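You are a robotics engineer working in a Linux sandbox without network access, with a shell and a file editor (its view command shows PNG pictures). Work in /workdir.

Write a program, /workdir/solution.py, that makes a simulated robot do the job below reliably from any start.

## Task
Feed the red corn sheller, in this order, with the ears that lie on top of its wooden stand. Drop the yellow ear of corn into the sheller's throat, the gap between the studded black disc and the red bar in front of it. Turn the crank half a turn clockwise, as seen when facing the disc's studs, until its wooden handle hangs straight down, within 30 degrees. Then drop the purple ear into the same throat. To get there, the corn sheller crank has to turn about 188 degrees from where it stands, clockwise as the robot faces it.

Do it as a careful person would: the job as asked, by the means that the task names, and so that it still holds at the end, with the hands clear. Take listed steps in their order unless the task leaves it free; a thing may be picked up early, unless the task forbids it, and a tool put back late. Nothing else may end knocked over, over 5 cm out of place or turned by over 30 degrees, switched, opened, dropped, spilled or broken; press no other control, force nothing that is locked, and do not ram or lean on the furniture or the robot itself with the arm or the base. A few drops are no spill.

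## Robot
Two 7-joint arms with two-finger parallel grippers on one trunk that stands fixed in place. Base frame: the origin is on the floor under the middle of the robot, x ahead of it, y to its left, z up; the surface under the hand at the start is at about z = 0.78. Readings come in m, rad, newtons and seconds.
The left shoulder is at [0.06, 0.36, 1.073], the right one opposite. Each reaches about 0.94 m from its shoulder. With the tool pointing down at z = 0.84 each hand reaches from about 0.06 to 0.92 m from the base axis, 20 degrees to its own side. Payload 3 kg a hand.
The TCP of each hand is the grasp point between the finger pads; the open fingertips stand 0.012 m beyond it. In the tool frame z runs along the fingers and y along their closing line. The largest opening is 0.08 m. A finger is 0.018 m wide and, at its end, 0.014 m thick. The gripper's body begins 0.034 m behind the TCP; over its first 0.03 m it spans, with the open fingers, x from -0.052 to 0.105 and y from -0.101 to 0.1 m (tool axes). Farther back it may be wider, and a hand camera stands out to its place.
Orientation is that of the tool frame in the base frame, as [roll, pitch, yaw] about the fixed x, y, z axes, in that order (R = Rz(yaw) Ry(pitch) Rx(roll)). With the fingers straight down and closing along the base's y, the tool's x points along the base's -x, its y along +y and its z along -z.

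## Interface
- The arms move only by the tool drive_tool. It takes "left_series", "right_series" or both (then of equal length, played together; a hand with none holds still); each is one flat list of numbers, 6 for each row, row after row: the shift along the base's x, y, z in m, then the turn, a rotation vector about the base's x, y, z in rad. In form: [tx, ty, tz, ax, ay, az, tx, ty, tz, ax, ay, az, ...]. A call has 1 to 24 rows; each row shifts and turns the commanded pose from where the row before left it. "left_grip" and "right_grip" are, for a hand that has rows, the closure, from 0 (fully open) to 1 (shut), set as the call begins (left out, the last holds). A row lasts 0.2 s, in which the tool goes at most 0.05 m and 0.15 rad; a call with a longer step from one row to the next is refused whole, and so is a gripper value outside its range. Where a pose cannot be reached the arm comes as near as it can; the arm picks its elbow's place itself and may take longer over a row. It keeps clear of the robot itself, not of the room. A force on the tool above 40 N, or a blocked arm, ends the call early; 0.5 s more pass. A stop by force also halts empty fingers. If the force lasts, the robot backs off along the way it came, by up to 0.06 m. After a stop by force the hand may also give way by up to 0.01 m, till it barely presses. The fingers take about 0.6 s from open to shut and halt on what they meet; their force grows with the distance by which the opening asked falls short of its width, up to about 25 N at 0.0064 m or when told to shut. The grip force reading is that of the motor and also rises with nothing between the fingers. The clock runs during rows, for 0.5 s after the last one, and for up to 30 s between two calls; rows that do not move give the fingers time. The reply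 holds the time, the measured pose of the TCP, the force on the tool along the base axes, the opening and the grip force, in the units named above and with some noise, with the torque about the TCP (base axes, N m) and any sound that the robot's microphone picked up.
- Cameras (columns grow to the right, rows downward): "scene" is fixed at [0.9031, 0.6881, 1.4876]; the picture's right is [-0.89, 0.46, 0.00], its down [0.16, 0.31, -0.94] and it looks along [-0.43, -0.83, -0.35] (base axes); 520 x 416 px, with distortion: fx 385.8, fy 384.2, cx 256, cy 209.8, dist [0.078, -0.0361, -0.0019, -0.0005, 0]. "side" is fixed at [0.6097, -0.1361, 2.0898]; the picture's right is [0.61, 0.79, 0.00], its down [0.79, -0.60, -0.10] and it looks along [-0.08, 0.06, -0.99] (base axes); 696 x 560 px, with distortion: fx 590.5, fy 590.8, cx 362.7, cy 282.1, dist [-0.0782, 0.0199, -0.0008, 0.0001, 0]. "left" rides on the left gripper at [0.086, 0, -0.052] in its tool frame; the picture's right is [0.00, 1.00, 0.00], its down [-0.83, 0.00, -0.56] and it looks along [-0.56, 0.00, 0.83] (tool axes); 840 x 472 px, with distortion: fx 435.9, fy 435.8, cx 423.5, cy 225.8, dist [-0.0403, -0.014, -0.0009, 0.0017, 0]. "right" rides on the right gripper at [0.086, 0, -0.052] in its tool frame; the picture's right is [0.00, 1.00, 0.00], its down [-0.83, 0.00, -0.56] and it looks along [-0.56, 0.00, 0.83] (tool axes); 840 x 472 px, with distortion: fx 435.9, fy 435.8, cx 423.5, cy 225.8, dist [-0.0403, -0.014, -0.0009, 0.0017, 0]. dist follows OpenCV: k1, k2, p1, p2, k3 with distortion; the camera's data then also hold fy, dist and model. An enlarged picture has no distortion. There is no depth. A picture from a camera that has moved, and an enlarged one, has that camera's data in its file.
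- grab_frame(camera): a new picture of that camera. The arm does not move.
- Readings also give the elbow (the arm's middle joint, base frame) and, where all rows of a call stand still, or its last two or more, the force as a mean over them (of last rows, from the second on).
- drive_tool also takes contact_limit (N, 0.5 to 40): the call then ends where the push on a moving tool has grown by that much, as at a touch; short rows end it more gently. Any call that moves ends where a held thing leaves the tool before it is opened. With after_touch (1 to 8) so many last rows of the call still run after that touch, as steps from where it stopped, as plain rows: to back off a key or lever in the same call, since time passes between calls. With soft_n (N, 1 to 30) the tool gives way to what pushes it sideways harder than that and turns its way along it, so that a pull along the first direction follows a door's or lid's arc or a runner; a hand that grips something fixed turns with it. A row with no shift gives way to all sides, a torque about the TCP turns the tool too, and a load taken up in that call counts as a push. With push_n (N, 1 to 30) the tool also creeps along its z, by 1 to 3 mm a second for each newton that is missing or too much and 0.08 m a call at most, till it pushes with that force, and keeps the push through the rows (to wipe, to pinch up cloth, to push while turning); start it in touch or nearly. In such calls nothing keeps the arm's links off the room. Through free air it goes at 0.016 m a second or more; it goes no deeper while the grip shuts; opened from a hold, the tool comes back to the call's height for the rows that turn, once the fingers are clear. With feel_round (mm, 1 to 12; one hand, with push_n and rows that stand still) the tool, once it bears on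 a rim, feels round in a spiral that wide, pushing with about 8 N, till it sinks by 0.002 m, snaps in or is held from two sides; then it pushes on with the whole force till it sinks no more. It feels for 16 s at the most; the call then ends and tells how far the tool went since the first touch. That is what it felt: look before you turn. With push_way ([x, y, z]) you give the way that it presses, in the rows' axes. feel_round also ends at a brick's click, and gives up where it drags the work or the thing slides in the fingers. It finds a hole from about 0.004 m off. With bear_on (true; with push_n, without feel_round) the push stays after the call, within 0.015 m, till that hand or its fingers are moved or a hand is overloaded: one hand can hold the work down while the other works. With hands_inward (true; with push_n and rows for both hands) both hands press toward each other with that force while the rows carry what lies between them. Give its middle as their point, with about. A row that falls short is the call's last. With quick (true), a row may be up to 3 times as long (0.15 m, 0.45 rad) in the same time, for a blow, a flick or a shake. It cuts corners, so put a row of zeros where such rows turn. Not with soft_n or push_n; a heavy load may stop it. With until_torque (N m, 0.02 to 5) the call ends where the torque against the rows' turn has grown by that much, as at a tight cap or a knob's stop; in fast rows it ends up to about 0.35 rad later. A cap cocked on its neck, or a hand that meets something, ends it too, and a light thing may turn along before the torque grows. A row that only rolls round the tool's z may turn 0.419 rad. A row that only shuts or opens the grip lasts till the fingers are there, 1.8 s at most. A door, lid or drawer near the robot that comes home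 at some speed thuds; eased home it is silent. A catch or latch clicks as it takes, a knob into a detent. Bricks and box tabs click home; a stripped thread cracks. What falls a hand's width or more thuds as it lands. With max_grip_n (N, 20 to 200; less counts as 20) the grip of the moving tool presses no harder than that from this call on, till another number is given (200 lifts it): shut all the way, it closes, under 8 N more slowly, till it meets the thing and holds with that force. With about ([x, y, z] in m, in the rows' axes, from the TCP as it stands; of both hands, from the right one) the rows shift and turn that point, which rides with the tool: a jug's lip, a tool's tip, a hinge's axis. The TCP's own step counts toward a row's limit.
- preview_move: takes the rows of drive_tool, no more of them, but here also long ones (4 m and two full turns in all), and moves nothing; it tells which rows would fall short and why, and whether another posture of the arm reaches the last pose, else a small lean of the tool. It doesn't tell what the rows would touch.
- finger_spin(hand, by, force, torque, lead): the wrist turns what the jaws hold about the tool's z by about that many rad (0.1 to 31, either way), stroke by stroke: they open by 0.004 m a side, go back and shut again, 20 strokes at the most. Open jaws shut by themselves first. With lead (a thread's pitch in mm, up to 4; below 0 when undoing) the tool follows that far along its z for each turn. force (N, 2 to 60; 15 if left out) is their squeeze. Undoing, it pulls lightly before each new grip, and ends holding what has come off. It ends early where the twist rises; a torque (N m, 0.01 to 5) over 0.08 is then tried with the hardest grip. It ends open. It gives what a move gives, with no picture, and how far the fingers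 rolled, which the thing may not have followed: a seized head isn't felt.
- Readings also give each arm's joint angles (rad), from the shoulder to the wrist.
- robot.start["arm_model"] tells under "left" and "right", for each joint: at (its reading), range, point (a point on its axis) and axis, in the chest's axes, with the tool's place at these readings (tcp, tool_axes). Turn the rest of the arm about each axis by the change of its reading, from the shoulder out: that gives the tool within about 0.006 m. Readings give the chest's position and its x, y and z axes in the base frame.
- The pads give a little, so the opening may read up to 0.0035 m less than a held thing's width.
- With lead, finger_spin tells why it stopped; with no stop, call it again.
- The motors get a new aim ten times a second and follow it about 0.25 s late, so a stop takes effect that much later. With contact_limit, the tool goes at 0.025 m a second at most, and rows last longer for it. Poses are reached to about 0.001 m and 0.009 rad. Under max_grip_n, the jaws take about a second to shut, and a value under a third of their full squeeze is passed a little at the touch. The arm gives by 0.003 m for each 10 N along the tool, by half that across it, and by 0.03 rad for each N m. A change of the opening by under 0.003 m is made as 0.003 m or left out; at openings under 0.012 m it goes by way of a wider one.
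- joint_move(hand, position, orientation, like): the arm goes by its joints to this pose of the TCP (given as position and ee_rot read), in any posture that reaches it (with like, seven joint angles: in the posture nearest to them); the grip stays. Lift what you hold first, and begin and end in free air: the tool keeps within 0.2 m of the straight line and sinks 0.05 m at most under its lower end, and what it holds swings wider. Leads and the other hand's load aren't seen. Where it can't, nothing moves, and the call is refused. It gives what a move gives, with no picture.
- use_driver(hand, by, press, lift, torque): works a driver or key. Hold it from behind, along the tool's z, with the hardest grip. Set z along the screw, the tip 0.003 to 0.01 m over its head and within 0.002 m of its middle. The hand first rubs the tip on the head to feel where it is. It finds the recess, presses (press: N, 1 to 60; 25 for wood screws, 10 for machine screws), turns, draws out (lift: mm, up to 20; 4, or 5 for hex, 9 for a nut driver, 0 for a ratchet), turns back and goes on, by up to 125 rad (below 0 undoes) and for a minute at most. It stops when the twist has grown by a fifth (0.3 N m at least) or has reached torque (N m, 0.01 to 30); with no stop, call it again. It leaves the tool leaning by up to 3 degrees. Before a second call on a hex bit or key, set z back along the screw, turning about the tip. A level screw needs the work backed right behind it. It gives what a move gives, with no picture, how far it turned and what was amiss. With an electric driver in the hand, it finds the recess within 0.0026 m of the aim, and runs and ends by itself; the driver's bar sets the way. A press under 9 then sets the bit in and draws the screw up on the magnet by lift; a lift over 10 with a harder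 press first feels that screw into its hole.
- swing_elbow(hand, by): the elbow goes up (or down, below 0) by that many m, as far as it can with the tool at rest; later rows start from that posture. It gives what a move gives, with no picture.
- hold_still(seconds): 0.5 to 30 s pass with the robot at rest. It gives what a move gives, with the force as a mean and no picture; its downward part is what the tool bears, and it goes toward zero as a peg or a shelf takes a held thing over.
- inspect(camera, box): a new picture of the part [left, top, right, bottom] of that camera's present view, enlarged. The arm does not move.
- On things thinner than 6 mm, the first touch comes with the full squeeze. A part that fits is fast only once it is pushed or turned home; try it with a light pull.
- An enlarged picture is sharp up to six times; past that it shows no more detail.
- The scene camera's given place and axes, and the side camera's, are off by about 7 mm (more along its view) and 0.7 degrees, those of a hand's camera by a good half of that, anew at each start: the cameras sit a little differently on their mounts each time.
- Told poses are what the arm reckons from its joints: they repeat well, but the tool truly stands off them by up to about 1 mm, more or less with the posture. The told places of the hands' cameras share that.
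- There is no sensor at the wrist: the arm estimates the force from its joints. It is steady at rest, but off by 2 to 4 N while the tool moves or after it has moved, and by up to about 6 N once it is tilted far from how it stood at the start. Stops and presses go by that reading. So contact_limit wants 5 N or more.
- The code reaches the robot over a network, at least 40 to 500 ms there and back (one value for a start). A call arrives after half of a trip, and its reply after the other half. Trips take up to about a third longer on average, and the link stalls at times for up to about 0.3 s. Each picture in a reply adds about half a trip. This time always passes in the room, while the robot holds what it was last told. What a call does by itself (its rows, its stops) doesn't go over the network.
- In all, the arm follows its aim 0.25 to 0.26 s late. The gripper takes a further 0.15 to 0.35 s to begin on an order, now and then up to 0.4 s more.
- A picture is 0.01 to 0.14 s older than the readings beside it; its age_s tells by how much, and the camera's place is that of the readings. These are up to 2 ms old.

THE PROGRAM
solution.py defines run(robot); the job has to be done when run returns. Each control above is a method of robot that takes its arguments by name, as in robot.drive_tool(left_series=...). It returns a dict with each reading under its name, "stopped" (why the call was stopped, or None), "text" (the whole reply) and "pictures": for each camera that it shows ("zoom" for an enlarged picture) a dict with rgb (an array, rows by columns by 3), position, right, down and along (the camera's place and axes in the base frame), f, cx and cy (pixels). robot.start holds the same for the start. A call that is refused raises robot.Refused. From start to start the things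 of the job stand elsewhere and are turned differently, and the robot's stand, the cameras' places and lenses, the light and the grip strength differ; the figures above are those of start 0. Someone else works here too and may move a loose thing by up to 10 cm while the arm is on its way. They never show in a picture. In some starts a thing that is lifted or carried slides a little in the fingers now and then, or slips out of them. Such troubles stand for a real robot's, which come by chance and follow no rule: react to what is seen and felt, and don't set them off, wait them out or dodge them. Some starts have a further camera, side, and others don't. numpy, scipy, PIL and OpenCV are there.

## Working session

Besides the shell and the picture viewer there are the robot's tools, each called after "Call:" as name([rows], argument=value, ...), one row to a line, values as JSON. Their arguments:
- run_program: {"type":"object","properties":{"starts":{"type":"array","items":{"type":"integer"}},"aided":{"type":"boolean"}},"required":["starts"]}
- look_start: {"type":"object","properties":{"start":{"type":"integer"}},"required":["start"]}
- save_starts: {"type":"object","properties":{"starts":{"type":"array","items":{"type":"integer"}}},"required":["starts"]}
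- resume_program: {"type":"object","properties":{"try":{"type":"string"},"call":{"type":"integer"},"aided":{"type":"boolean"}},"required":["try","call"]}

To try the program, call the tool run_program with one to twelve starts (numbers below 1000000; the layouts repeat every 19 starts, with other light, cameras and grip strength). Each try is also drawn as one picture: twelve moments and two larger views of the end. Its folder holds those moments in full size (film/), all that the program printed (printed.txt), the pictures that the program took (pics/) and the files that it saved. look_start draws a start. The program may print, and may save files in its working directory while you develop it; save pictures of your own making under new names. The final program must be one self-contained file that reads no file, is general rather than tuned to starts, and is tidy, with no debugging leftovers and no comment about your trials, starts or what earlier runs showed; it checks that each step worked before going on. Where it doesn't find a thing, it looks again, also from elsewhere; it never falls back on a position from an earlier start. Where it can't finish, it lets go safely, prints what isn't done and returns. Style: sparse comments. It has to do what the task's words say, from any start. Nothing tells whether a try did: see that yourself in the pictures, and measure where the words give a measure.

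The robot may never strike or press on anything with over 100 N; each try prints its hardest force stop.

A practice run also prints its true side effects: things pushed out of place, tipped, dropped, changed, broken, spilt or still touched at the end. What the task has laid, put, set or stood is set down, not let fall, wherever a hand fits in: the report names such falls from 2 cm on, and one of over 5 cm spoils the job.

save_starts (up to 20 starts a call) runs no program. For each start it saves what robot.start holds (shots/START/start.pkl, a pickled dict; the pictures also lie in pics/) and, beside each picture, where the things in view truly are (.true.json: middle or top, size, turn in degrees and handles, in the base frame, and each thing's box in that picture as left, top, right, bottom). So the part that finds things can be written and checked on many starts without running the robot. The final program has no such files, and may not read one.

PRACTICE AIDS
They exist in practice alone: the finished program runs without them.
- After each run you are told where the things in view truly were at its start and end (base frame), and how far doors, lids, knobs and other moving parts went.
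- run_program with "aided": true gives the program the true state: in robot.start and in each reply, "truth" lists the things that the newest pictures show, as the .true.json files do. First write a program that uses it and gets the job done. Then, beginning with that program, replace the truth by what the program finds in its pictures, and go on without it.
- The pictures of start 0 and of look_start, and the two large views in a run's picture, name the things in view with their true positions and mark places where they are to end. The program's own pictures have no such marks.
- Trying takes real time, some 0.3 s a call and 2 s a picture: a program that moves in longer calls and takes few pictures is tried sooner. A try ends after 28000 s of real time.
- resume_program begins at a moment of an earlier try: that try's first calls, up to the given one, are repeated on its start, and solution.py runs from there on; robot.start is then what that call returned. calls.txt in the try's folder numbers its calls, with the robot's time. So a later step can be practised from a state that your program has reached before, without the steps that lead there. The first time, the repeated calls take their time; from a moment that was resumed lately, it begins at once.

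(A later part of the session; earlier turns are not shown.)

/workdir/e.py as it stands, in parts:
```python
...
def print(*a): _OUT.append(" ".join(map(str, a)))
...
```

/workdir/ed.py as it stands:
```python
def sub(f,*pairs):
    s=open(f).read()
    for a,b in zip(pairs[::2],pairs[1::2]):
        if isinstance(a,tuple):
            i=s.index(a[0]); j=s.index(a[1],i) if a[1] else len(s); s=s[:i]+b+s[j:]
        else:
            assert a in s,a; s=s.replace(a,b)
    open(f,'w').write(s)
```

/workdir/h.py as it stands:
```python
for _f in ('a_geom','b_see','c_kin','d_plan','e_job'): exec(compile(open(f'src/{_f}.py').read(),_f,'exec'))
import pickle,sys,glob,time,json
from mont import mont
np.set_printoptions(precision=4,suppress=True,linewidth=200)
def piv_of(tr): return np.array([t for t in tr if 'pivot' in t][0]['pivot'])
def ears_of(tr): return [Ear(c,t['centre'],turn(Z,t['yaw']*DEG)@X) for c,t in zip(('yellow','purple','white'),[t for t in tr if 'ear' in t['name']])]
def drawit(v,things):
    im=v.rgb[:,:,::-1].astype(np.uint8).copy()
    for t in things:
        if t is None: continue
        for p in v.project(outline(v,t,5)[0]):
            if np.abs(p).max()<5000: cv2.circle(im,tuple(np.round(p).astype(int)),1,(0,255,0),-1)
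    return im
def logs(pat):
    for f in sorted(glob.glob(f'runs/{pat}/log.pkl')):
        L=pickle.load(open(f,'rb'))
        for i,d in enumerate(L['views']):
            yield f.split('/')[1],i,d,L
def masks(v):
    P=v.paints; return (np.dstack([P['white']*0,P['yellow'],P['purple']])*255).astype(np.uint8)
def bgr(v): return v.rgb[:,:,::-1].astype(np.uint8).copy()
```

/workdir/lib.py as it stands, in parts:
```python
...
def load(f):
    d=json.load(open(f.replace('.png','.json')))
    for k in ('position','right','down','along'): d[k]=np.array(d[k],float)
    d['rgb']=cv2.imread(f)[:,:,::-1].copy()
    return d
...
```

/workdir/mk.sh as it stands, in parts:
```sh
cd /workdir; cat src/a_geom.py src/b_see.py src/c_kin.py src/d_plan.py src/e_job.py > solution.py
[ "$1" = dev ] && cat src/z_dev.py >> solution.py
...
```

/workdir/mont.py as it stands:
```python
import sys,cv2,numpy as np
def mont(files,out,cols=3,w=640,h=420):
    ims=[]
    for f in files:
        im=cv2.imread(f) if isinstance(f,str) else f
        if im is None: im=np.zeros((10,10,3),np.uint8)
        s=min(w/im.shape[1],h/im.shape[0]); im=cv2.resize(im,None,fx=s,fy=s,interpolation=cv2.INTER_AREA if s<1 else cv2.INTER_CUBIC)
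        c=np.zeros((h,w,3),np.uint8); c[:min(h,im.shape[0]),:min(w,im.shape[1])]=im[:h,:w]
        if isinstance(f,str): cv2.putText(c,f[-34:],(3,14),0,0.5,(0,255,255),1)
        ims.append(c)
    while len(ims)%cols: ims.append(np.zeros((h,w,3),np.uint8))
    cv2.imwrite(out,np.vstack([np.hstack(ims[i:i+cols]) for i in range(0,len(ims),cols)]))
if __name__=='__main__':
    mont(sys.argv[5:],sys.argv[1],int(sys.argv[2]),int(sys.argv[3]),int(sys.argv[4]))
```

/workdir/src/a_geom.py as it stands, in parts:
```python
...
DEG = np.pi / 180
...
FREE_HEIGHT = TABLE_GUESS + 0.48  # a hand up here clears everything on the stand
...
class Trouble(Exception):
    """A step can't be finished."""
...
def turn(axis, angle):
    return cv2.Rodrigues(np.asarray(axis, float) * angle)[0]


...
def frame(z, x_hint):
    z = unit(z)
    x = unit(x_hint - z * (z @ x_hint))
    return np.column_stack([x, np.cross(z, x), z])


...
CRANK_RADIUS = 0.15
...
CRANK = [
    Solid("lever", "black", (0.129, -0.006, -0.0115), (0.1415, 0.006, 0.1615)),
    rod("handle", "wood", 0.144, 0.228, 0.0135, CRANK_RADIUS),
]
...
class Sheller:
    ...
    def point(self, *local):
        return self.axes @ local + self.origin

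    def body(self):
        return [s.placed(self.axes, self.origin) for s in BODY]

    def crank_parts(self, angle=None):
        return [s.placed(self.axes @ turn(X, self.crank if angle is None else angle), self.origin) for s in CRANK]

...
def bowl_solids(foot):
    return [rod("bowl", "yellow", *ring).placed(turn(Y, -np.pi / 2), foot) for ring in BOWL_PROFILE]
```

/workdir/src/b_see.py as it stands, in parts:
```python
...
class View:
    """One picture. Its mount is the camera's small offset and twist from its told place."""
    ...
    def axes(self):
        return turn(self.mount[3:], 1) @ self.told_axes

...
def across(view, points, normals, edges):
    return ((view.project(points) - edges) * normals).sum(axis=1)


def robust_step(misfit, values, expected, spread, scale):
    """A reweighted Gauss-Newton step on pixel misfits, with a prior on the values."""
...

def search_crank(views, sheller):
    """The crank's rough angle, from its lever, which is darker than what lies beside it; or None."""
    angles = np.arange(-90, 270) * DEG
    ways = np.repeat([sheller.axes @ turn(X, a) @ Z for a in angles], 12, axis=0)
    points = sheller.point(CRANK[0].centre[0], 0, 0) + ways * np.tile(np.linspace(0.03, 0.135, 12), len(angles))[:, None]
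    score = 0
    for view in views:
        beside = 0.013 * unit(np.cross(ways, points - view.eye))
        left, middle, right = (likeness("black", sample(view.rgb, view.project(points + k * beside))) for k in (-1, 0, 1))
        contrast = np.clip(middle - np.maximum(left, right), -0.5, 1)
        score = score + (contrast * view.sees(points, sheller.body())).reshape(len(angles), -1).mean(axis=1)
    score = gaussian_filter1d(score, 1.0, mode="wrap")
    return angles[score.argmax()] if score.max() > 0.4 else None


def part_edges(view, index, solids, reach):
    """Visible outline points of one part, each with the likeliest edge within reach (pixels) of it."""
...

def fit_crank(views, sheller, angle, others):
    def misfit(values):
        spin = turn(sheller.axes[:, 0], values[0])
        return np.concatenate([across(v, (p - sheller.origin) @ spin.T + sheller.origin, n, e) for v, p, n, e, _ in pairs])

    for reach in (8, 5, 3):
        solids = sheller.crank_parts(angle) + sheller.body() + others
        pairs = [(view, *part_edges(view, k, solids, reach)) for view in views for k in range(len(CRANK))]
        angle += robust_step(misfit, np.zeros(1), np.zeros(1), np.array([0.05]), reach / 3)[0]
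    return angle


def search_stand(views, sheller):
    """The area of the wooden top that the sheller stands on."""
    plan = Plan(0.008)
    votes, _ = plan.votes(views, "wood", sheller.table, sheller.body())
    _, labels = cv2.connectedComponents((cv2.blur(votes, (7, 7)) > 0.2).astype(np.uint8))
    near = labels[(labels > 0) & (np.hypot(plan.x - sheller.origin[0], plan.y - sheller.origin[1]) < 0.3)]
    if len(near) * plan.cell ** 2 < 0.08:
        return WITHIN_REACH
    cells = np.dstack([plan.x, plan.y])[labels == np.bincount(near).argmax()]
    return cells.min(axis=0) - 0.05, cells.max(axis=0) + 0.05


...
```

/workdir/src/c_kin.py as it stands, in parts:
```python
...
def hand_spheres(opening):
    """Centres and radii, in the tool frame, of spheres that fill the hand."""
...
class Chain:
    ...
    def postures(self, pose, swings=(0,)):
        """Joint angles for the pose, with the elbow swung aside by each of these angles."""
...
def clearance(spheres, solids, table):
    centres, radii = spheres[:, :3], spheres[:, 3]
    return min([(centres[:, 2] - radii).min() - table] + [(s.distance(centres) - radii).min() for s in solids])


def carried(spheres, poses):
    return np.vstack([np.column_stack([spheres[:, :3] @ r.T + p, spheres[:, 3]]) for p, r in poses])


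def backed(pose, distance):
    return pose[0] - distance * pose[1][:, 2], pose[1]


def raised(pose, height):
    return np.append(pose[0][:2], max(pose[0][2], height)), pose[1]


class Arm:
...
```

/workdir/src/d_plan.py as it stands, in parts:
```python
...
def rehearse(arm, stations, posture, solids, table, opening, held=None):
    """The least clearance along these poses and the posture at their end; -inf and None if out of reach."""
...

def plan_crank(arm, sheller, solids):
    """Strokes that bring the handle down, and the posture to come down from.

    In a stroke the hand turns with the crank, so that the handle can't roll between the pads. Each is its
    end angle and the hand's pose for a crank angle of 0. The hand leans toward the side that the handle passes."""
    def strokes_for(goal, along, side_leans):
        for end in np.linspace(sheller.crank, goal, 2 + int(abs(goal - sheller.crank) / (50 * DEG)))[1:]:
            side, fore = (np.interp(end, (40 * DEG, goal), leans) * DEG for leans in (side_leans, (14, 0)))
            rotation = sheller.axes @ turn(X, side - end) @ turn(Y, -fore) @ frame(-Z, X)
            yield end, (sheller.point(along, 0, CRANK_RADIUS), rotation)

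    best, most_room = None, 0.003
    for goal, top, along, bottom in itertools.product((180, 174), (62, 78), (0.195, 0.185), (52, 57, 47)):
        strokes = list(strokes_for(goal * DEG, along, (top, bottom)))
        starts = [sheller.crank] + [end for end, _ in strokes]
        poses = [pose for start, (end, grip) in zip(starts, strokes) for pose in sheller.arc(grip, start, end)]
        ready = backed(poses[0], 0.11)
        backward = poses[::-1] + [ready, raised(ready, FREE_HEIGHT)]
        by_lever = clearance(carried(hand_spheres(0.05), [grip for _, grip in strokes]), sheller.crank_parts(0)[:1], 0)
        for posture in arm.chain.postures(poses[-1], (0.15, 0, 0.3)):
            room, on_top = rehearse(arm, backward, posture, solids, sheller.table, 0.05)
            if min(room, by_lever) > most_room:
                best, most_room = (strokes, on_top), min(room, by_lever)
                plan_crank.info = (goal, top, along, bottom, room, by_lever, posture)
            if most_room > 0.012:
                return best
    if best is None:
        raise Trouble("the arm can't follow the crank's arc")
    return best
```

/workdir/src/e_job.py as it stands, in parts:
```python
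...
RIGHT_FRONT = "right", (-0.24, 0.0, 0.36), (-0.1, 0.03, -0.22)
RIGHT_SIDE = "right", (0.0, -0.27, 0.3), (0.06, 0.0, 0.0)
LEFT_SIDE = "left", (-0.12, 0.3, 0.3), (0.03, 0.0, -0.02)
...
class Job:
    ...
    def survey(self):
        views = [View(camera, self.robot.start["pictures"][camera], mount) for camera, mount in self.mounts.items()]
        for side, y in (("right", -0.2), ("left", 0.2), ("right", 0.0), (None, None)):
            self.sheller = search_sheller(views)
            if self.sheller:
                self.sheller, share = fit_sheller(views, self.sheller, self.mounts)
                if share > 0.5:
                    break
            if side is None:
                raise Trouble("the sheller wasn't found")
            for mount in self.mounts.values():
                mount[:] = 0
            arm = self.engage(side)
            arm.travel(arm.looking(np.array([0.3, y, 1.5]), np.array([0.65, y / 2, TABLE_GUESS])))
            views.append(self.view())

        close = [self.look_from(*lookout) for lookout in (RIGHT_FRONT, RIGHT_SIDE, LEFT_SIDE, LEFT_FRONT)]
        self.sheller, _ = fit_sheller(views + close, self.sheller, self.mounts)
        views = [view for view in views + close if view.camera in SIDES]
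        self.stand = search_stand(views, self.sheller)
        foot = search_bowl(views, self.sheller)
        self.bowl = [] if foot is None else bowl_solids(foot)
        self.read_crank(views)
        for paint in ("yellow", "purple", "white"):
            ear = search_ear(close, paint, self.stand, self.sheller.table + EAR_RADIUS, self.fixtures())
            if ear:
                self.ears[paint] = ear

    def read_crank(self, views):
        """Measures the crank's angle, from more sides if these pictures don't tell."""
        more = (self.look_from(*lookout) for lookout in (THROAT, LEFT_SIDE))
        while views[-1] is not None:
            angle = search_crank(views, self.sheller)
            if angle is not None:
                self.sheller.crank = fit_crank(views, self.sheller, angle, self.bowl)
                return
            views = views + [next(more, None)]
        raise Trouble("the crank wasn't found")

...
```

```bash
cd /workdir && for s in 0 4 10; do echo == $s; sed -n '/^try_feeding/,$p' runs/009_start$s/trace.txt | sed '/^turn_crank/q' | cut -c1-260; done
```

```text
== 0
try_feeding -> None 
  travel -> None right t=56.6 P([-0.05  -0.     0.237],z[-0.286  0.004 -0.958],x[-0.958 -0.006  0.286]) w=0.0798 F=[0.1 0.  0.1]  
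  [view 8 right]
  spot_ear -> Ear(yellow,[-0.018  0.    -0.   ],[ 0.102  0.93  -0.352]) match [0.864,0.999]  TRUE [-0.02   0.001  0.009]y89.0t93 crank-8.0 [-0.132  0.248 -0.2  ]y-54.0t1
find_ear -> Ear(yellow,[-0.018  0.    -0.   ],[ 0.102  0.93  -0.352]) 
  travel -> None right t=60.8 P([ 0.021 -0.178  0.262],z[ 0.033  0.146 -0.989],x[-0.214 -0.965 -0.149]) w=0.0798 F=[-0.4 -0.6  0.1]  
  [view 9 right]
  read_crank -> None -12.4  TRUE [-0.02   0.001  0.009]y89.0t93 crank-8.0 [-0.132  0.248 -0.2  ]y-54.0t1
    travel -> None right t=64.5 P([0.168 0.007 0.25 ],z[ 0.24   0.238 -0.941],x[ 0.971 -0.052  0.235]) w=0.0798 F=[-1.6  0.2  1. ]  
    go -> True right t=65.4 P([0.184 0.022 0.19 ],z[ 0.243  0.236 -0.941],x[ 0.97  -0.054  0.237]) w=0.0798 F=[-1.5  0.4  1.6]  
    go -> True right t=68.0 P([0.195 0.032 0.146],z[ 0.24   0.231 -0.943],x[ 0.971 -0.059  0.233]) w=0.0798 F=[-0.4 -0.5 -0.7]  
      grip -> 0.027 right t=69.4 P([0.195 0.031 0.145],z[ 0.239  0.231 -0.943],x[ 0.971 -0.059  0.232]) w=0.0268 F=[-0.8 -0.8 -0.8]  
      arc right t=72.6 P([ 0.195 -0.083  0.125],z[ 0.238  0.857 -0.457],x[ 0.971 -0.208  0.115]) w=0.0268 F=[-2.7  5.6  4.8]  
      grip -> 0.050 right t=74.2 P([ 0.195 -0.083  0.125],z[ 0.238  0.857 -0.457],x[ 0.971 -0.208  0.115]) w=0.0496 F=[-1.1 -1.   0.5]  
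    stroke -> True 
      go -> False right t=76.5 P([ 0.195 -0.088  0.121],z[ 0.173  0.151 -0.973],x[ 0.985 -0.033  0.17 ]) w=0.0496 F=[-0.7  0.1  0.7]  
      grip -> 0.050 right t=76.5 P([ 0.195 -0.088  0.121],z[ 0.173  0.151 -0.973],x[ 0.985 -0.033  0.17 ]) w=0.0496 F=[-0.7  0.1  0.7]  
    stroke -> False 
    go -> True right t=78.5 P([ 0.171 -0.109  0.257],z[ 0.173  0.151 -0.973],x[ 0.985 -0.033  0.17 ]) w=0.0496 F=[0.4 0.2 0.1]  
    grip -> 0.080 right t=79.8 P([ 0.17  -0.109  0.258],z[ 0.173  0.152 -0.973],x[ 0.985 -0.033  0.17 ]) w=0.0796 F=[ 0.1  0.  -0.1]  
    go -> True right t=83.4 P([ 0.022 -0.178  0.262],z[ 0.034  0.155 -0.987],x[-0.212 -0.964 -0.158]) w=0.0796 F=[-0.4 -0.2 -0.1]  
  try_turning -> None 
  travel -> None right t=83.4 P([ 0.022 -0.178  0.262],z[ 0.034  0.155 -0.987],x[-0.212 -0.964 -0.158]) w=0.0796 F=[-0.4 -0.2 -0.1]  
  [view 10 right]
  read_crank -> None 33.8  TRUE [-0.019 -0.     0.009]y89.0t90 crank33.9 [-0.132  0.248 -0.2  ]y-54.0t1
    travel -> None right t=87.3 P([ 0.176 -0.102  0.231],z[ 0.17   0.176 -0.97 ],x[ 0.985 -0.03   0.167]) w=0.0796 F=[-0.6 -0.5  0.2]  
    go -> True right t=88.3 P([ 0.187 -0.091  0.168],z[ 0.17   0.176 -0.97 ],x[ 0.985 -0.03   0.167]) w=0.0796 F=[-0.4 -0.3  0.5]  
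    go -> True right t=90.7 P([ 0.196 -0.084  0.125],z[ 0.168  0.176 -0.97 ],x[ 0.986 -0.03   0.165]) w=0.0796 F=[-1.6  0.3  0.8]  
      grip -> 0.027 right t=92.1 P([ 0.196 -0.084  0.125],z[ 0.17   0.176 -0.97 ],x[ 0.985 -0.03   0.167]) w=0.0268 F=[-1.3  0.4  1. ]  
      arc right t=95.3 P([ 0.196 -0.148  0.023],z[ 0.164  0.848 -0.504],x[ 0.987 -0.14   0.085]) w=0.0268 F=[ 0.5 -1.2  7.1]  
      grip -> 0.050 right t=96.8 P([ 0.196 -0.148  0.023],z[ 0.164  0.848 -0.504],x[ 0.987 -0.14   0.085]) w=0.0498 F=[-0.8 -2.4  0.7]  
    stroke -> True 
      go -> True right t=99.8 P([ 0.195 -0.149  0.019],z[ 0.089  0.09  -0.992],x[ 0.996 -0.004  0.089]) w=0.0498 F=[ 0.2  0.2 -0.2]  
      grip -> 0.027 right t=101.5 P([ 0.195 -0.148  0.019],z[ 0.089  0.092 -0.992],x[ 0.996 -0.005  0.089]) w=0.0268 F=[ 0.1  0.1 -0.1]  
      arc right t=104.7 P([ 0.195 -0.112 -0.097],z[ 0.085  0.818 -0.569],x[ 0.996 -0.07   0.049]) w=0.0268 F=[-2.5 -1.2 13. ]  
      grip -> 0.050 right t=106.2 P([ 0.195 -0.112 -0.097],z[ 0.085  0.818 -0.569],x[ 0.996 -0.07   0.049]) w=0.0498 F=[-1.2 -1.6  1.7]  
    stroke -> True 
      go -> False right t=108.6 P([ 0.195 -0.114 -0.104],z[-0.004  0.047 -0.999],x[ 1.     0.003 -0.004]) w=0.0498 F=[-0.2  0.4 -0.3]  
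      grip -> 0.050 right t=108.6 P([ 0.195 -0.114 -0.104],z[-0.004  0.047 -0.999],x[ 1.     0.003 -0.004]) w=0.0498 F=[-0.2  0.4 -0.3]  
    stroke -> False 
    go -> True right t=110.5 P([ 0.197 -0.12   0.036],z[-0.004  0.049 -0.999],x[ 1.     0.003 -0.004]) w=0.0498 F=[ 1.3  0.  -0.8]  
    grip -> 0.080 right t=111.7 P([ 0.196 -0.12   0.036],z[-0.004  0.049 -0.999],x[ 1.     0.003 -0.004]) w=0.0798 F=[ 1.2 -0.8 -0.5]  
    go -> True right t=116.1 P([ 0.022 -0.178  0.263],z[ 0.03   0.136 -0.99 ],x[-0.21  -0.968 -0.14 ]) w=0.0798 F=[ 0.7  0.  -0.6]  
  try_turning -> None 
  travel -> None right t=116.1 P([ 0.022 -0.178  0.263],z[ 0.03   0.136 -0.99 ],x[-0.21  -0.968 -0.14 ]) w=0.0798 F=[ 0.7  0.  -0.6]  
  [view 11 right]
  read_crank -> None 139.9  TRUE [-0.019 -0.001  0.009]y89.0t90 crank129.7 [-0.132  0.248 -0.2  ]y-54.0t1
Stopped: the arm can't follow the crank's arc. Not done: turn the crank till its handle hangs down; drop the purple ear into the throat.
== 4
try_feeding -> None 
  travel -> None right t=60.4 P([-0.05  -0.001  0.237],z[-0.286  0.004 -0.958],x[-0.958  0.     0.286]) w=0.0801 F=[1.1 1.3 2.3]  
  [view 8 right]
  spot_ear -> Ear(yellow,[-0.016  0.007 -0.005],[-0.042 -0.991  0.131]) match [0.850,1.000]  TRUE [-0.02   0.007  0.01 ]y-89.0t4 crank-7.9 [-0.116  0.351 -0.199]y-176.0t1
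find_ear -> Ear(yellow,[-0.016  0.007 -0.005],[-0.042 -0.991  0.131]) 
  travel -> None right t=65.3 P([ 0.022 -0.178  0.263],z[ 0.03   0.143 -0.989],x[-0.212 -0.966 -0.146]) w=0.0801 F=[0.  0.4 2.9]  
  [view 9 right]
  read_crank -> None -8.2  TRUE [-0.02   0.007  0.01 ]y-89.0t4 crank-7.9 [-0.116  0.351 -0.199]y-176.0t1
    travel -> None right t=70.8 P([ 0.158 -0.033  0.24 ],z[ 0.243  0.502 -0.83 ],x[ 0.97  -0.123  0.209]) w=0.0801 F=[ 0.6 -0.9  2.5]  
    go -> True right t=72.0 P([ 0.174 -0.001  0.186],z[ 0.241  0.498 -0.833],x[ 0.97  -0.123  0.207]) w=0.0801 F=[-1.  -0.5 -0.1]  
    go -> True right t=74.7 P([0.185 0.022 0.148],z[ 0.241  0.498 -0.833],x[ 0.97  -0.123  0.207]) w=0.0801 F=[-0.2 -0.3  2.8]  
      grip -> 0.027 right t=76.3 P([0.185 0.022 0.148],z[ 0.241  0.498 -0.833],x[ 0.97  -0.123  0.207]) w=0.0268 F=[0.5 0.5 2.6]  
      arc right t=79.5 P([ 0.185 -0.09   0.12 ],z[ 0.239  0.953 -0.189],x[ 0.971 -0.234  0.049]) w=0.0268 F=[2.6 2.8 9.9]  
      grip -> 0.050 right t=81.3 P([ 0.185 -0.09   0.12 ],z[ 0.239  0.953 -0.189],x[ 0.971 -0.234  0.049]) w=0.0497 F=[-0.4 -1.8  0.2]  
    stroke -> True 
      go -> False right t=84.1 P([ 0.185 -0.094  0.116],z[ 0.166  0.351 -0.921],x[ 0.986 -0.064  0.153]) w=0.0497 F=[1.2 0.1 1.5]  
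      grip -> 0.050 right t=84.1 P([ 0.185 -0.094  0.116],z[ 0.166  0.351 -0.921],x[ 0.986 -0.064  0.153]) w=0.0497 F=[1.2 0.1 1.5]  
    stroke -> False 
    go -> True right t=86.5 P([ 0.161 -0.142  0.245],z[ 0.169  0.355 -0.92 ],x[ 0.986 -0.065  0.156]) w=0.0497 F=[ 1.5 -0.3  0.8]  
    grip -> 0.080 right t=88.0 P([ 0.161 -0.143  0.244],z[ 0.167  0.353 -0.921],x[ 0.986 -0.065  0.154]) w=0.0796 F=[ 0.9 -0.7  0.7]  
    go -> True right t=91.8 P([ 0.023 -0.177  0.263],z[ 0.041  0.142 -0.989],x[-0.212 -0.966 -0.147]) w=0.0796 F=[1.2 0.7 2.1]  
  try_turning -> None 
  travel -> None right t=91.8 P([ 0.023 -0.177  0.263],z[ 0.041  0.142 -0.989],x[-0.212 -0.966 -0.147]) w=0.0796 F=[1.2 0.7 2.1]  
  [view 10 right]
  read_crank -> None 37.4  TRUE [-0.019  0.007  0.01 ]y-89.0t3 crank37.7 [-0.116  0.351 -0.199]y-176.0t1
Stopped: the arm can't follow the crank's arc. Not done: turn the crank till its handle hangs down; drop the purple ear into the throat.
== 10
try_feeding -> None 
  travel -> None right t=72.7 P([-0.051 -0.001  0.236],z[-0.282 -0.001 -0.959],x[-0.959  0.003  0.282]) w=0.08 F=[ 1.2 -1.6 -0.3]  
  [view 8 right]
  spot_ear -> Ear(yellow,[-0.016  0.003 -0.009],[-0.043  0.994  0.101]) match [0.816,0.999]  TRUE [-0.02   0.003  0.008]y-89.0t48 crank-8.0 [-0.2    0.269 -0.201]y-131.0t1
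find_ear -> Ear(yellow,[-0.016  0.003 -0.009],[-0.043  0.994  0.101]) 
  travel -> None right t=78.4 P([ 0.02  -0.177  0.262],z[ 0.03   0.139 -0.99 ],x[-0.219 -0.965 -0.143]) w=0.08 F=[2.2 0.9 0.3]  
  [view 9 right]
  read_crank -> None -8.4  TRUE [-0.02   0.003  0.008]y-89.0t48 crank-8.0 [-0.2    0.269 -0.201]y-131.0t1
    travel -> None right t=83.8 P([ 0.168 -0.006  0.251],z[ 0.246  0.253 -0.936],x[ 0.969 -0.068  0.237]) w=0.08 F=[0.6 1.8 0.6]  
    go -> True right t=85.2 P([0.184 0.01  0.192],z[ 0.237  0.25  -0.939],x[ 0.971 -0.066  0.228]) w=0.08 F=[ 1.4 -0.2  0.6]  
    go -> True right t=88.3 P([0.195 0.02  0.148],z[ 0.243  0.245 -0.939],x[ 0.97  -0.066  0.234]) w=0.08 F=[1.3 0.9 0.4]  
      grip -> 0.027 right t=90.5 P([0.195 0.021 0.148],z[ 0.245  0.246 -0.938],x[ 0.97  -0.066  0.236]) w=0.0268 F=[1.7 1.5 2.2]  
      arc right t=94.0 P([ 0.195 -0.095  0.116],z[ 0.243  0.861 -0.447],x[ 0.97  -0.215  0.114]) w=0.0268 F=[-1.2  5.2  1.2]  
      grip -> 0.050 right t=95.7 P([ 0.195 -0.096  0.116],z[ 0.243  0.856 -0.457],x[ 0.97  -0.213  0.117]) w=0.0504 F=[2.  1.1 1.4]  
    stroke -> True 
      go -> True right t=98.5 P([ 0.195 -0.095  0.118],z[ 0.171  0.199 -0.965],x[ 0.985 -0.044  0.165]) w=0.0504 F=[ 0.2 -1.1 -0.3]  
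      grip -> 0.027 right t=100.2 P([ 0.195 -0.098  0.12 ],z[ 0.171  0.199 -0.965],x[ 0.985 -0.037  0.167]) w=0.0268 F=[ 2.4 -4.6  4.6]  
      arc right t=103.6 P([ 0.195 -0.153  0.013],z[ 0.177  0.842 -0.51 ],x[ 0.984 -0.151  0.093]) w=0.0264 F=[-0.1 -2.8  3. ]  
      grip -> 0.050 right t=105.7 P([ 0.195 -0.153  0.012],z[ 0.176  0.842 -0.51 ],x[ 0.984 -0.151  0.091]) w=0.05 F=[0.9 4.1 1.9]  
    stroke -> True 
      go -> True right t=108.4 P([ 0.194 -0.146  0.013],z[ 0.074  0.129 -0.989],x[ 0.997 -0.021  0.072]) w=0.0496 F=[-0.1  0.6  0.3]  
      grip -> 0.000 right t=110.5 P([ 0.194 -0.147  0.013],z[ 0.074  0.131 -0.989],x[ 0.997 -0.021  0.072]) w=0.0 F=[-0.1  0.3  0. ]  
      grip -> 0.050 right t=112.1 P([ 0.194 -0.147  0.013],z[ 0.074  0.131 -0.989],x[ 0.997 -0.021  0.072]) w=0.05 F=[-0.1  0.2  0. ]  
    stroke -> False 
    go -> True right t=114.5 P([ 0.183 -0.165  0.151],z[ 0.074  0.131 -0.989],x[ 0.997 -0.021  0.072]) w=0.05 F=[ 1.6  0.5 -0.7]  
    grip -> 0.080 right t=116.3 P([ 0.183 -0.165  0.151],z[ 0.074  0.131 -0.989],x[ 0.997 -0.021  0.072]) w=0.08 F=[ 0.9  0.7 -0.3]  
    go -> True right t=120.3 P([ 0.021 -0.177  0.262],z[ 0.034  0.145 -0.989],x[-0.216 -0.965 -0.149]) w=0.08 F=[0.4 0.  0.1]  
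  try_turning -> None 
  travel -> None right t=120.3 P([ 0.021 -0.177  0.262],z[ 0.034  0.145 -0.989],x[-0.216 -0.965 -0.149]) w=0.08 F=[0.4 0.  0.1]  
  [view 10 right]
  read_crank -> None 189.0  TRUE [-0.02   0.003  0.008]y-89.0t48 crank189.1 [-0.2    0.269 -0.201]y-131.0t1
turn_crank -> None 
```

```bash
cd /workdir && cat t14.py; cat > t17.py <<'E'
from h import *
ims=[]
for name,i,d,L in logs(sys.argv[1]):
    if not d['tag'].startswith('turn_crank'): continue
    v=View(d['cam'],d,L['mounts'][d['cam']]); sh=Sheller(*L['sheller'])
    tr=[t for t in d['truth'] if 'now' in t][0]['now']-180
    a=search_crank([v],sh); bowl=bowl_solids(sh.origin+[-0.015,-0.005,-0.22])
    b=fit_crank([v],sh,a,bowl) if a is not None else np.nan; c=fit_crank([v],sh,tr*DEG,bowl)
    print(name,i,'true %.1f search %.1f fit %.1f fromtrue %.1f'%(tr,(a or np.nan)/DEG,b/DEG,c/DEG), sh.origin-piv_of(d['truth']),round(sh.yaw/DEG,2))
    if not abs(b/DEG-tr)<2: ims.append(drawit(v,sh.crank_parts(tr*DEG)))
if ims: cv2.imwrite('v/a.png',np.vstack([np.hstack(ims[k:k+2]) if k+1<len(ims) else np.hstack([ims[k],0*ims[k]]) for k in range(0,min(len(ims),6),2)]))
E
python3 t17.py '009*'
```

```text
from h import *
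import h
src=open('src/b_see.py').read(); a=src.index('def search_crank'); b=src.index('def part_edges')
exec(src[a:b].replace('search_crank','sc').replace('return angles[score.argmax()] if score.max() > 0.4 else None','return score'))
ims=[]
for n,i,d,L in logs(sys.argv[1]):
    if d['tag'].endswith('try_turning') or 'crank' in d['tag']:
        v=View(d['cam'],d,L['mounts'][d['cam']]); sh=Sheller(*L['sheller']); 
        tr=[t['now']-180 for t in d['truth'] if 'now' in t]; tr=tr[0] if tr else 0
        S=sc([v],sh); sh.crank=tr*DEG; k=int(round(tr+90))
        print(n,i,d['cam'],'true',tr,'score %.2f'%S[k-2:k+3].max(),'best',S.argmax()-90,'other %.2f'%S[np.abs(np.arange(360)-k)>12].max(),'fit %.1f'%(fit_crank([v],sh,tr*DEG,[])/DEG))
        im=drawit(v,sh.crank_parts()); cv2.putText(im,f'{n} {i}',(5,25),0,0.9,(0,255,255),2); ims+=[im]
mont(ims[:16],'v/a.png',4,490,280)
009_start0 9 true -8.0 search -16.0 fit -12.4 fromtrue -8.2 [ 0.0001  0.0004 -0.0007] 0.13
009_start0 10 true 33.9 search 33.0 fit 33.8 fromtrue 33.9 [ 0.0001  0.0004 -0.0007] 0.13
009_start0 11 true 129.7 search 140.0 fit 139.9 fromtrue 129.8 [ 0.0001  0.0004 -0.0007] 0.13
009_start10 9 true -8.0 search -13.0 fit -8.4 fromtrue -8.2 [ 0.0001  0.0003 -0.0003] -0.21
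009_start10 10 true 189.1 search 188.0 fit 189.0 fromtrue 189.0 [ 0.0001  0.0003 -0.0003] -0.21
009_start15 9 true -8.2 search -14.0 fit -8.9 fromtrue -8.8 [ 0.0027  0.0007 -0.0014] 0.27
009_start15 10 true 130.7 search 137.0 fit 130.5 fromtrue 130.4 [ 0.0027  0.0007 -0.0014] 0.27
009_start16 9 true -7.9 search -12.0 fit -8.1 fromtrue -8.1 [0.0005 0.0003 0.0006] -0.08
009_start16 10 true 36.8 search 36.0 fit 36.7 fromtrue 36.7 [0.0005 0.0003 0.0006] -0.08
009_start17 9 true -8.1 search -14.0 fit -8.7 fromtrue -8.6 [-0.0002  0.0009 -0.0028] 0.18
009_start17 10 true 189.6 search 188.0 fit 189.4 fromtrue 189.4 [-0.0002  0.0009 -0.0028] 0.18
009_start18 9 true -8.0 search -15.0 fit -9.0 fromtrue -8.2 [0.0012 0.0004 0.0002] -0.05
009_start18 10 true 85.4 search 86.0 fit 85.4 fromtrue 85.4 [0.0012 0.0004 0.0002] -0.05
009_start18 11 true 172.4 search 169.0 fit 172.4 fromtrue 172.4 [0.0012 0.0004 0.0002] -0.05
009_start2 9 true -8.0 search -13.0 fit -8.3 fromtrue -8.2 [ 0.0006 -0.0009 -0.0005] -0.22
009_start2 10 true 37.0 search 37.0 fit 36.9 fromtrue 36.9 [ 0.0006 -0.0009 -0.0005] -0.22
009_start2 11 true 184.9 search 184.0 fit 184.6 fromtrue 184.8 [ 0.0006 -0.0009 -0.0005] -0.22
009_start4 9 true -7.9 search -14.0 fit -8.2 fromtrue -7.8 [-0.0003 -0.0001 -0.0022] 0.09
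009_start4 10 true 37.7 search 37.0 fit 37.4 fromtrue 37.4 [-0.0003 -0.0001 -0.0022] 0.09
009_start6 9 true -8.1 search -13.0 fit -7.9 fromtrue -7.8 [ 0.0003  0.0005 -0.0001] -0.16
009_start6 10 true 37.0 search 37.0 fit 36.9 fromtrue 36.9 [ 0.0003  0.0005 -0.0001] -0.16
009_start9 9 true -8.1 search -15.0 fit -9.0 fromtrue -8.4 [0.0006 0.001  0.0005] -0.07
009_start9 10 true 85.4 search 85.0 fit 85.7 fromtrue 85.7 [0.0006 0.001  0.0005] -0.07
009_start9 11 true 179.9 search 183.0 fit 180.4 fromtrue 180.2 [0.0006 0.001  0.0005] -0.07
```

View /workdir/v/a.png

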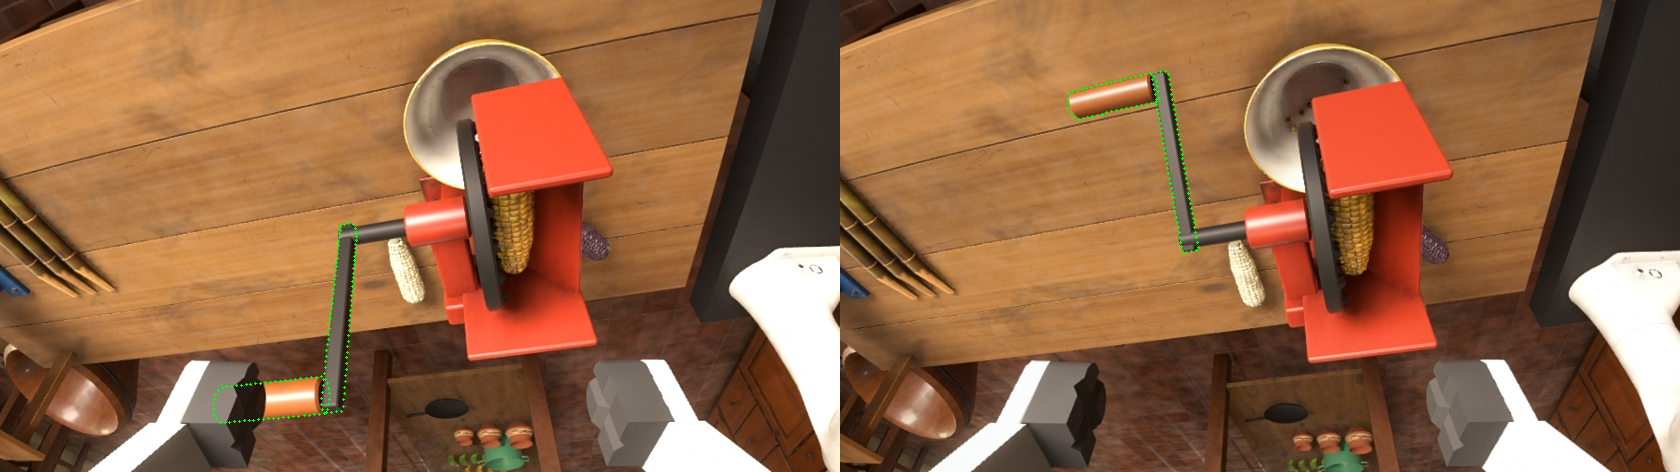

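```bash
cd /workdir && cat > e.py <<'E'
from ed import sub
sub('src/b_see.py',
('def fit_crank(','def search_stand'),
'''def fit_crank(views, sheller, rough, others):
    """The angle near the rough one at which the lever's and the handle's outlines lie on edges."""
    def edges_at(trial, reach):
        solids = sheller.crank_parts(trial) + sheller.body() + others
        return [(view, *part_edges(view, k, solids, reach)) for view in views for k in range(len(CRANK))]

    def support(trial):
        found = edges_at(trial, 3)
        return sum((np.abs(across(*pair[:4])) < 2).sum() for pair in found) / (1 + sum(pair[4] for pair in found))

    def misfit(values):
        spin = turn(sheller.axes[:, 0], values[0])
        return np.concatenate([across(v, (p - sheller.origin) @ spin.T + sheller.origin, n, e) for v, p, n, e, _ in pairs])

    angle = max(rough + np.arange(-20, 21) * DEG, key=support)
    for reach in (5, 3):
        pairs = edges_at(angle, reach)
        angle += robust_step(misfit, np.zeros(1), np.zeros(1), np.array([0.05]), reach / 3)[0]
    return angle, support(angle)


''')
sub('t17.py','''    b=fit_crank([v],sh,a,bowl) if a is not None else np.nan; c=fit_crank([v],sh,tr*DEG,bowl)''','''    t=time.time(); b,sb=fit_crank([v],sh,a,bowl); t=time.time()-t; c,sc=fit_crank([v],sh,tr*DEG,bowl); print('%.2f %.2f'%(t,sb),np.array([fit_crank([v],sh,(tr+k)*DEG,bowl)[1] for k in (-70,-30,30,70,180)]).round(2),end=' ')''')
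E
python3 e.py; python3 t17.py '009*'
```

```text
0.13 0.75 [0.16 0.23 0.23 0.07 0.04] 009_start0 9 true -8.0 search -16.0 fit -8.2 fromtrue -8.2 [ 0.0001  0.0004 -0.0007] 0.13
0.12 0.87 [0.04 0.04 0.09 0.07 0.25] 009_start0 10 true 33.9 search 33.0 fit 33.9 fromtrue 33.9 [ 0.0001  0.0004 -0.0007] 0.13
0.11 0.90 [0.06 0.19 0.29 0.18 0.14] 009_start0 11 true 129.7 search 140.0 fit 129.8 fromtrue 129.8 [ 0.0001  0.0004 -0.0007] 0.13
0.12 0.85 [0.12 0.24 0.2  0.16 0.13] 009_start10 9 true -8.0 search -13.0 fit -8.2 fromtrue -8.2 [ 0.0001  0.0003 -0.0003] -0.21
0.11 0.88 [0.13 0.13 0.19 0.12 0.08] 009_start10 10 true 189.1 search 188.0 fit 189.0 fromtrue 189.0 [ 0.0001  0.0003 -0.0003] -0.21
0.11 0.86 [0.15 0.21 0.16 0.19 0.07] 009_start15 9 true -8.2 search -14.0 fit -8.7 fromtrue -8.7 [ 0.0027  0.0007 -0.0014] 0.27
0.12 0.93 [0.17 0.2  0.26 0.19 0.16] 009_start15 10 true 130.7 search 137.0 fit 130.5 fromtrue 130.4 [ 0.0027  0.0007 -0.0014] 0.27
0.12 0.84 [0.15 0.12 0.23 0.18 0.1 ] 009_start16 9 true -7.9 search -12.0 fit -8.1 fromtrue -8.1 [0.0005 0.0003 0.0006] -0.08
0.12 0.86 [0.07 0.   0.16 0.2  0.26] 009_start16 10 true 36.8 search 36.0 fit 36.7 fromtrue 36.7 [0.0005 0.0003 0.0006] -0.08
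0.11 0.79 [0.13 0.24 0.19 0.05 0.06] 009_start17 9 true -8.1 search -14.0 fit -8.6 fromtrue -8.7 [-0.0002  0.0009 -0.0028] 0.18
0.11 0.90 [0.03 0.25 0.14 0.12 0.07] 009_start17 10 true 189.6 search 188.0 fit 189.4 fromtrue 189.4 [-0.0002  0.0009 -0.0028] 0.18
0.13 0.82 [0.16 0.32 0.16 0.24 0.18] 009_start18 9 true -8.0 search -15.0 fit -8.1 fromtrue -8.1 [0.0012 0.0004 0.0002] -0.05
0.11 0.93 [0.07 0.29 0.15 0.17 0.14] 009_start18 10 true 85.4 search 86.0 fit 85.5 fromtrue 85.4 [0.0012 0.0004 0.0002] -0.05
0.12 0.93 [0.17 0.29 0.15 0.14 0.15] 009_start18 11 true 172.4 search 169.0 fit 172.4 fromtrue 172.4 [0.0012 0.0004 0.0002] -0.05
0.13 0.87 [0.17 0.23 0.16 0.07 0.08] 009_start2 9 true -8.0 search -13.0 fit -8.2 fromtrue -8.2 [ 0.0006 -0.0009 -0.0005] -0.22
0.12 0.83 [0.04 0.04 0.04 0.01 0.18] 009_start2 10 true 37.0 search 37.0 fit 36.9 fromtrue 36.9 [ 0.0006 -0.0009 -0.0005] -0.22
0.11 0.81 [0.04 0.22 0.2  0.06 0.09] 009_start2 11 true 184.9 search 184.0 fit 184.4 fromtrue 184.9 [ 0.0006 -0.0009 -0.0005] -0.22
0.13 0.85 [0.16 0.24 0.23 0.16 0.17] 009_start4 9 true -7.9 search -14.0 fit -7.9 fromtrue -7.9 [-0.0003 -0.0001 -0.0022] 0.09
0.12 0.83 [0.07 0.04 0.15 0.12 0.1 ] 009_start4 10 true 37.7 search 37.0 fit 37.4 fromtrue 37.4 [-0.0003 -0.0001 -0.0022] 0.09
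0.11 0.82 [0.13 0.19 0.18 0.05 0.08] 009_start6 9 true -8.1 search -13.0 fit -7.8 fromtrue -7.8 [ 0.0003  0.0005 -0.0001] -0.16
0.13 0.79 [0.04 0.04 0.05 0.01 0.2 ] 009_start6 10 true 37.0 search 37.0 fit 36.9 fromtrue 36.9 [ 0.0003  0.0005 -0.0001] -0.16
0.12 0.74 [0.17 0.26 0.16 0.11 0.03] 009_start9 9 true -8.1 search -15.0 fit -8.4 fromtrue -8.4 [0.0006 0.001  0.0005] -0.07
0.12 0.94 [0.04 0.3  0.16 0.11 0.14] 009_start9 10 true 85.4 search 85.0 fit 85.7 fromtrue 85.7 [0.0006 0.001  0.0005] -0.07
0.12 0.93 [0.1  0.25 0.2  0.09 0.09] 009_start9 11 true 179.9 search 183.0 fit 180.2 fromtrue 180.2 [0.0006 0.001  0.0005] -0.07
```

```bash
cd /workdir && cat > e.py <<'E'
from ed import sub
sub('src/b_see.py',
('def search_crank(','def part_edges'),'',
('def fit_crank(','def search_stand'),
'''def search_crank(views, sheller, others):
    """The crank angle at which the lever's and the handle's outlines lie on edges; or None."""
    def edges_at(trial, reach):
        solids = sheller.crank_parts(trial) + sheller.body() + others
        return [(view, *part_edges(view, k, solids, reach)) for view in views for k in range(len(CRANK))]

    def support(trial):
        found = edges_at(trial, 3)
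        return sum((np.abs(across(*pair[:4])) < 2).sum() for pair in found) / (10 + sum(pair[4] for pair in found))

    def misfit(values):
        spin = turn(sheller.axes[:, 0], values[0])
        return np.concatenate([across(v, (p - sheller.origin) @ spin.T + sheller.origin, n, e) for v, p, n, e, _ in pairs])

    angle = max(np.arange(-90, 270) * DEG, key=support)
    for reach in (5, 3):
        pairs = edges_at(angle, reach)
        angle += robust_step(misfit, np.zeros(1), np.zeros(1), np.array([0.05]), reach / 3)[0]
    return angle if support(angle) > 0.42 else None


''')
sub('src/e_job.py',
'''            angle = search_crank(views, self.sheller)
            if angle is not None:
                self.sheller.crank = fit_crank(views, self.sheller, angle, self.bowl)
''','''            angle = search_crank(views, self.sheller, self.bowl)
            if angle is not None:
                self.sheller.crank = angle
''',
'self.read_crank(views)\n','self.read_crank(close[1:3])\n',
'RIGHT_SIDE = "right", (0.0, -0.27, 0.3), (0.06, 0.0, 0.0)','RIGHT_SIDE = "right", (0.0, -0.27, 0.3), (0.09, 0.0, 0.02)')
E
python3 e.py
cat > t17.py <<'E'
from h import *
src=open('src/b_see.py').read(); a=src.index('def search_crank'); b=src.index('def search_stand')
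exec(src[a:b].replace('search_crank','sc').replace('return angle if','return angle,support(angle),max(support(x) for x in angle+np.arange(15,345,2)*DEG) #'))
from multiprocessing import Pool
def f(x):
    name,i,d,L=x
    v=View(d['cam'],d,L['mounts'][d['cam']]); sh=Sheller(*L['sheller'])
    tr=([t for t in d['truth'] if 'now' in t] or [{'now':172}])[0]['now']-180
    bowl=bowl_solids(sh.origin+[-0.015,-0.005,-0.22])
    a,s,o=sc([v],sh,bowl)
    return f"{name} {i} {d['tag']} true {tr:.1f} fit {a/DEG:.1f} {s:.2f} other {o:.2f}"
X_=[(n,i,d,dict(L,views=0)) for n,i,d,L in logs(sys.argv[1]) if i in (1,2,8)]
for r in Pool(6).map(f,X_): print(r)
E
nproc; python3 t17.py '009*'
```

```text
2
009_start0 1 survey true -8.0 fit -8.0 0.67 other 0.18
009_start0 2 survey true -8.0 fit -9.0 0.73 other 0.34
009_start0 8 find_ear true -8.0 fit -8.9 0.71 other 0.28
009_start10 1 survey true -8.0 fit -8.1 0.72 other 0.17
009_start10 2 survey true -8.0 fit -8.6 0.57 other 0.30
009_start10 8 find_ear true -8.0 fit -9.0 0.72 other 0.14
009_start15 1 survey true -8.0 fit -8.7 0.78 other 0.21
009_start15 2 survey true -8.0 fit -8.1 0.58 other 0.33
009_start15 8 find_ear true -8.2 fit -7.2 0.67 other 0.27
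009_start16 1 survey true -8.0 fit -8.7 0.72 other 0.19
009_start16 2 survey true -8.0 fit -8.2 0.55 other 0.29
009_start16 8 find_ear true -7.9 fit -8.3 0.69 other 0.17
009_start17 1 survey true -8.0 fit -8.2 0.69 other 0.16
009_start17 2 survey true -8.0 fit -7.4 0.63 other 0.30
009_start17 8 find_ear true -8.1 fit -8.1 0.71 other 0.14
009_start18 1 survey true -8.0 fit -8.1 0.68 other 0.21
009_start18 2 survey true -8.0 fit -8.3 0.70 other 0.31
009_start18 8 find_ear true -8.0 fit -7.8 0.69 other 0.27
009_start2 1 survey true -8.0 fit -7.8 0.76 other 0.16
009_start2 2 survey true -8.0 fit -8.7 0.75 other 0.26
009_start2 8 find_ear true -8.0 fit -8.7 0.71 other 0.14
009_start4 1 survey true -8.0 fit -8.0 0.68 other 0.17
009_start4 2 survey true -8.0 fit -7.5 0.55 other 0.26
009_start4 8 find_ear true -7.9 fit -7.8 0.69 other 0.31
009_start6 1 survey true -8.0 fit -8.0 0.67 other 0.14
009_start6 2 survey true -8.0 fit -7.4 0.63 other 0.25
009_start6 8 find_ear true -8.1 fit -8.4 0.71 other 0.17
009_start9 1 survey true -8.0 fit -7.8 0.67 other 0.17
009_start9 2 survey true -8.0 fit -8.3 0.72 other 0.25
009_start9 8 find_ear true -8.1 fit -8.6 0.71 other 0.30
```

```bash
cd /workdir && cat > e.py <<'E'
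from ed import sub
sub('src/d_plan.py',
('def plan_crank(',None),
'''def plan_crank(arm, sheller, solids):
    """Strokes (lists of poses) that bring the handle down, and the posture to come down from.

    In a stroke the hand turns with the crank, so that the handle can't roll out of the pads; between strokes
    it swivels back round the handle. It leans toward the side that the handle passes."""
    def strokes_for(along, first_lean, last_lean):
        start = sheller.crank
        for end, lean, fore in np.array([(40, first_lean, 14), (80, first_lean - 4, 10), (117, 62, 5), (180, last_lean, 0)]) * DEG:
            if end > start + 5 * DEG or end == np.pi:
                rotation = sheller.axes @ turn(X, lean - max(start, end)) @ turn(Y, -fore) @ frame(-Z, X)
                yield backed((sheller.point(along, 0, CRANK_RADIUS), rotation), 0.002), start, end
                start = end

    best, most_room = None, 0.003
    for first_lean, along, last_lean in itertools.product((66, 78), (0.195, 0.185), (54, 58, 62, 48)):
        grips, starts, ends = zip(*strokes_for(along, first_lean, last_lean))
        strokes = list(map(sheller.arc, grips, starts, ends))
        ready = backed(strokes[0][0], 0.11)
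        backward = sum(strokes, [raised(ready, FREE_HEIGHT), ready])[::-1]
        by_lever = clearance(carried(hand_spheres(0.05), grips), sheller.crank_parts(0)[:1], 0)
        for posture in arm.chain.postures(backward[0], (0.15, 0, 0.3)):
            room, on_top = rehearse(arm, backward, posture, solids, sheller.table, 0.05)
            if min(room, by_lever) > most_room:
                best, most_room = (strokes, on_top), min(room, by_lever)
                plan_crank.info = (first_lean, along, last_lean, room, by_lever, posture)
            if most_room > 0.012:
                return best
    if best is None:
        raise Trouble("the arm can't follow the crank's arc")
    return best
''')
E
python3 e.py
cat > t18.py <<'E'
from h import *
class R: pass
for s in (0,1,4,16):
    r=R(); r.start=pickle.load(open(f'shots/{s}/start.pkl','rb'))
    arm=Arm(r,'right',r.start)
    tr=max((json.load(open(f))['things'] for f in glob.glob(f'shots/{s}/pics/*.true.json')),key=len)
    piv=piv_of(tr); bowl=bowl_solids(piv+[-0.015,-0.005,-0.22]); print(s,piv)
    for c in (-20,-8,15,34,37,60,77,100,114,140,165,195,210):
        sh=Sheller(piv,0,c*DEG); t=time.time()
        try:
            arc,q=plan_crank(arm,sh,sh.body()+bowl); print('   ',c,*[np.round(x,3) for x in plan_crank.info[:5]],round(time.time()-t,1))
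        except Trouble as e: print('   ',c,e)
E
python3 t18.py
```

```text
0 [ 0.6  -0.18  1.  ]
    -20 66 0.195 54 0.018 0.016 0.1
    -8 66 0.195 54 0.018 0.016 0.1
    15 66 0.195 54 0.018 0.016 0.0
    34 66 0.195 54 0.018 0.016 0.0
    37 66 0.195 54 0.018 0.019 0.0
    60 66 0.195 54 0.018 0.019 0.0
    77 the arm can't follow the crank's arc
    100 66 0.185 54 0.018 0.016 0.3
    114 the arm can't follow the crank's arc
    140 the arm can't follow the crank's arc
    165 the arm can't follow the crank's arc
    195 66 0.195 58 0.01 0.011 0.9
    210 66 0.195 62 0.011 0.003 1.1
1 [ 0.6  -0.08  1.  ]
    -20 78 0.195 54 0.018 0.016 1.0
    -8 66 0.195 54 0.018 0.016 0.1
    15 66 0.195 54 0.018 0.016 0.1
    34 66 0.195 54 0.018 0.016 0.1
    37 66 0.195 54 0.018 0.019 0.0
    60 66 0.195 54 0.018 0.019 0.0
    77 66 0.185 54 0.018 0.016 0.3
    100 66 0.195 54 0.018 0.019 0.0
    114 the arm can't follow the crank's arc
    140 the arm can't follow the crank's arc
    165 66 0.185 58 0.011 0.019 0.7
    195 66 0.195 58 0.01 0.011 1.0
    210 66 0.195 62 0.009 0.003 1.0
4 [ 0.65 -0.08  1.  ]
    -20 the arm can't follow the crank's arc
    -8 78 0.185 54 0.014 0.016 1.1
    15 66 0.185 54 0.014 0.016 0.4
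    34 66 0.185 54 0.014 0.016 0.4
    37 the arm can't follow the crank's arc
    60 66 0.185 54 0.014 0.016 0.3
    77 the arm can't follow the crank's arc
    100 the arm can't follow the crank's arc
    114 the arm can't follow the crank's arc
    140 the arm can't follow the crank's arc
    165 the arm can't follow the crank's arc
    195 the arm can't follow the crank's arc
    210 the arm can't follow the crank's arc
16 [ 0.65 -0.18  1.  ]
    -20 the arm can't follow the crank's arc
    -8 66 0.185 54 0.012 0.016 0.5
    15 66 0.195 54 0.016 0.016 0.1
    34 66 0.195 54 0.016 0.016 0.1
    37 the arm can't follow the crank's arc
    60 the arm can't follow the crank's arc
    77 the arm can't follow the crank's arc
    100 the arm can't follow the crank's arc
    114 the arm can't follow the crank's arc
    140 the arm can't follow the crank's arc
    165 the arm can't follow the crank's arc
    195 the arm can't follow the crank's arc
    210 the arm can't follow the crank's arc
```

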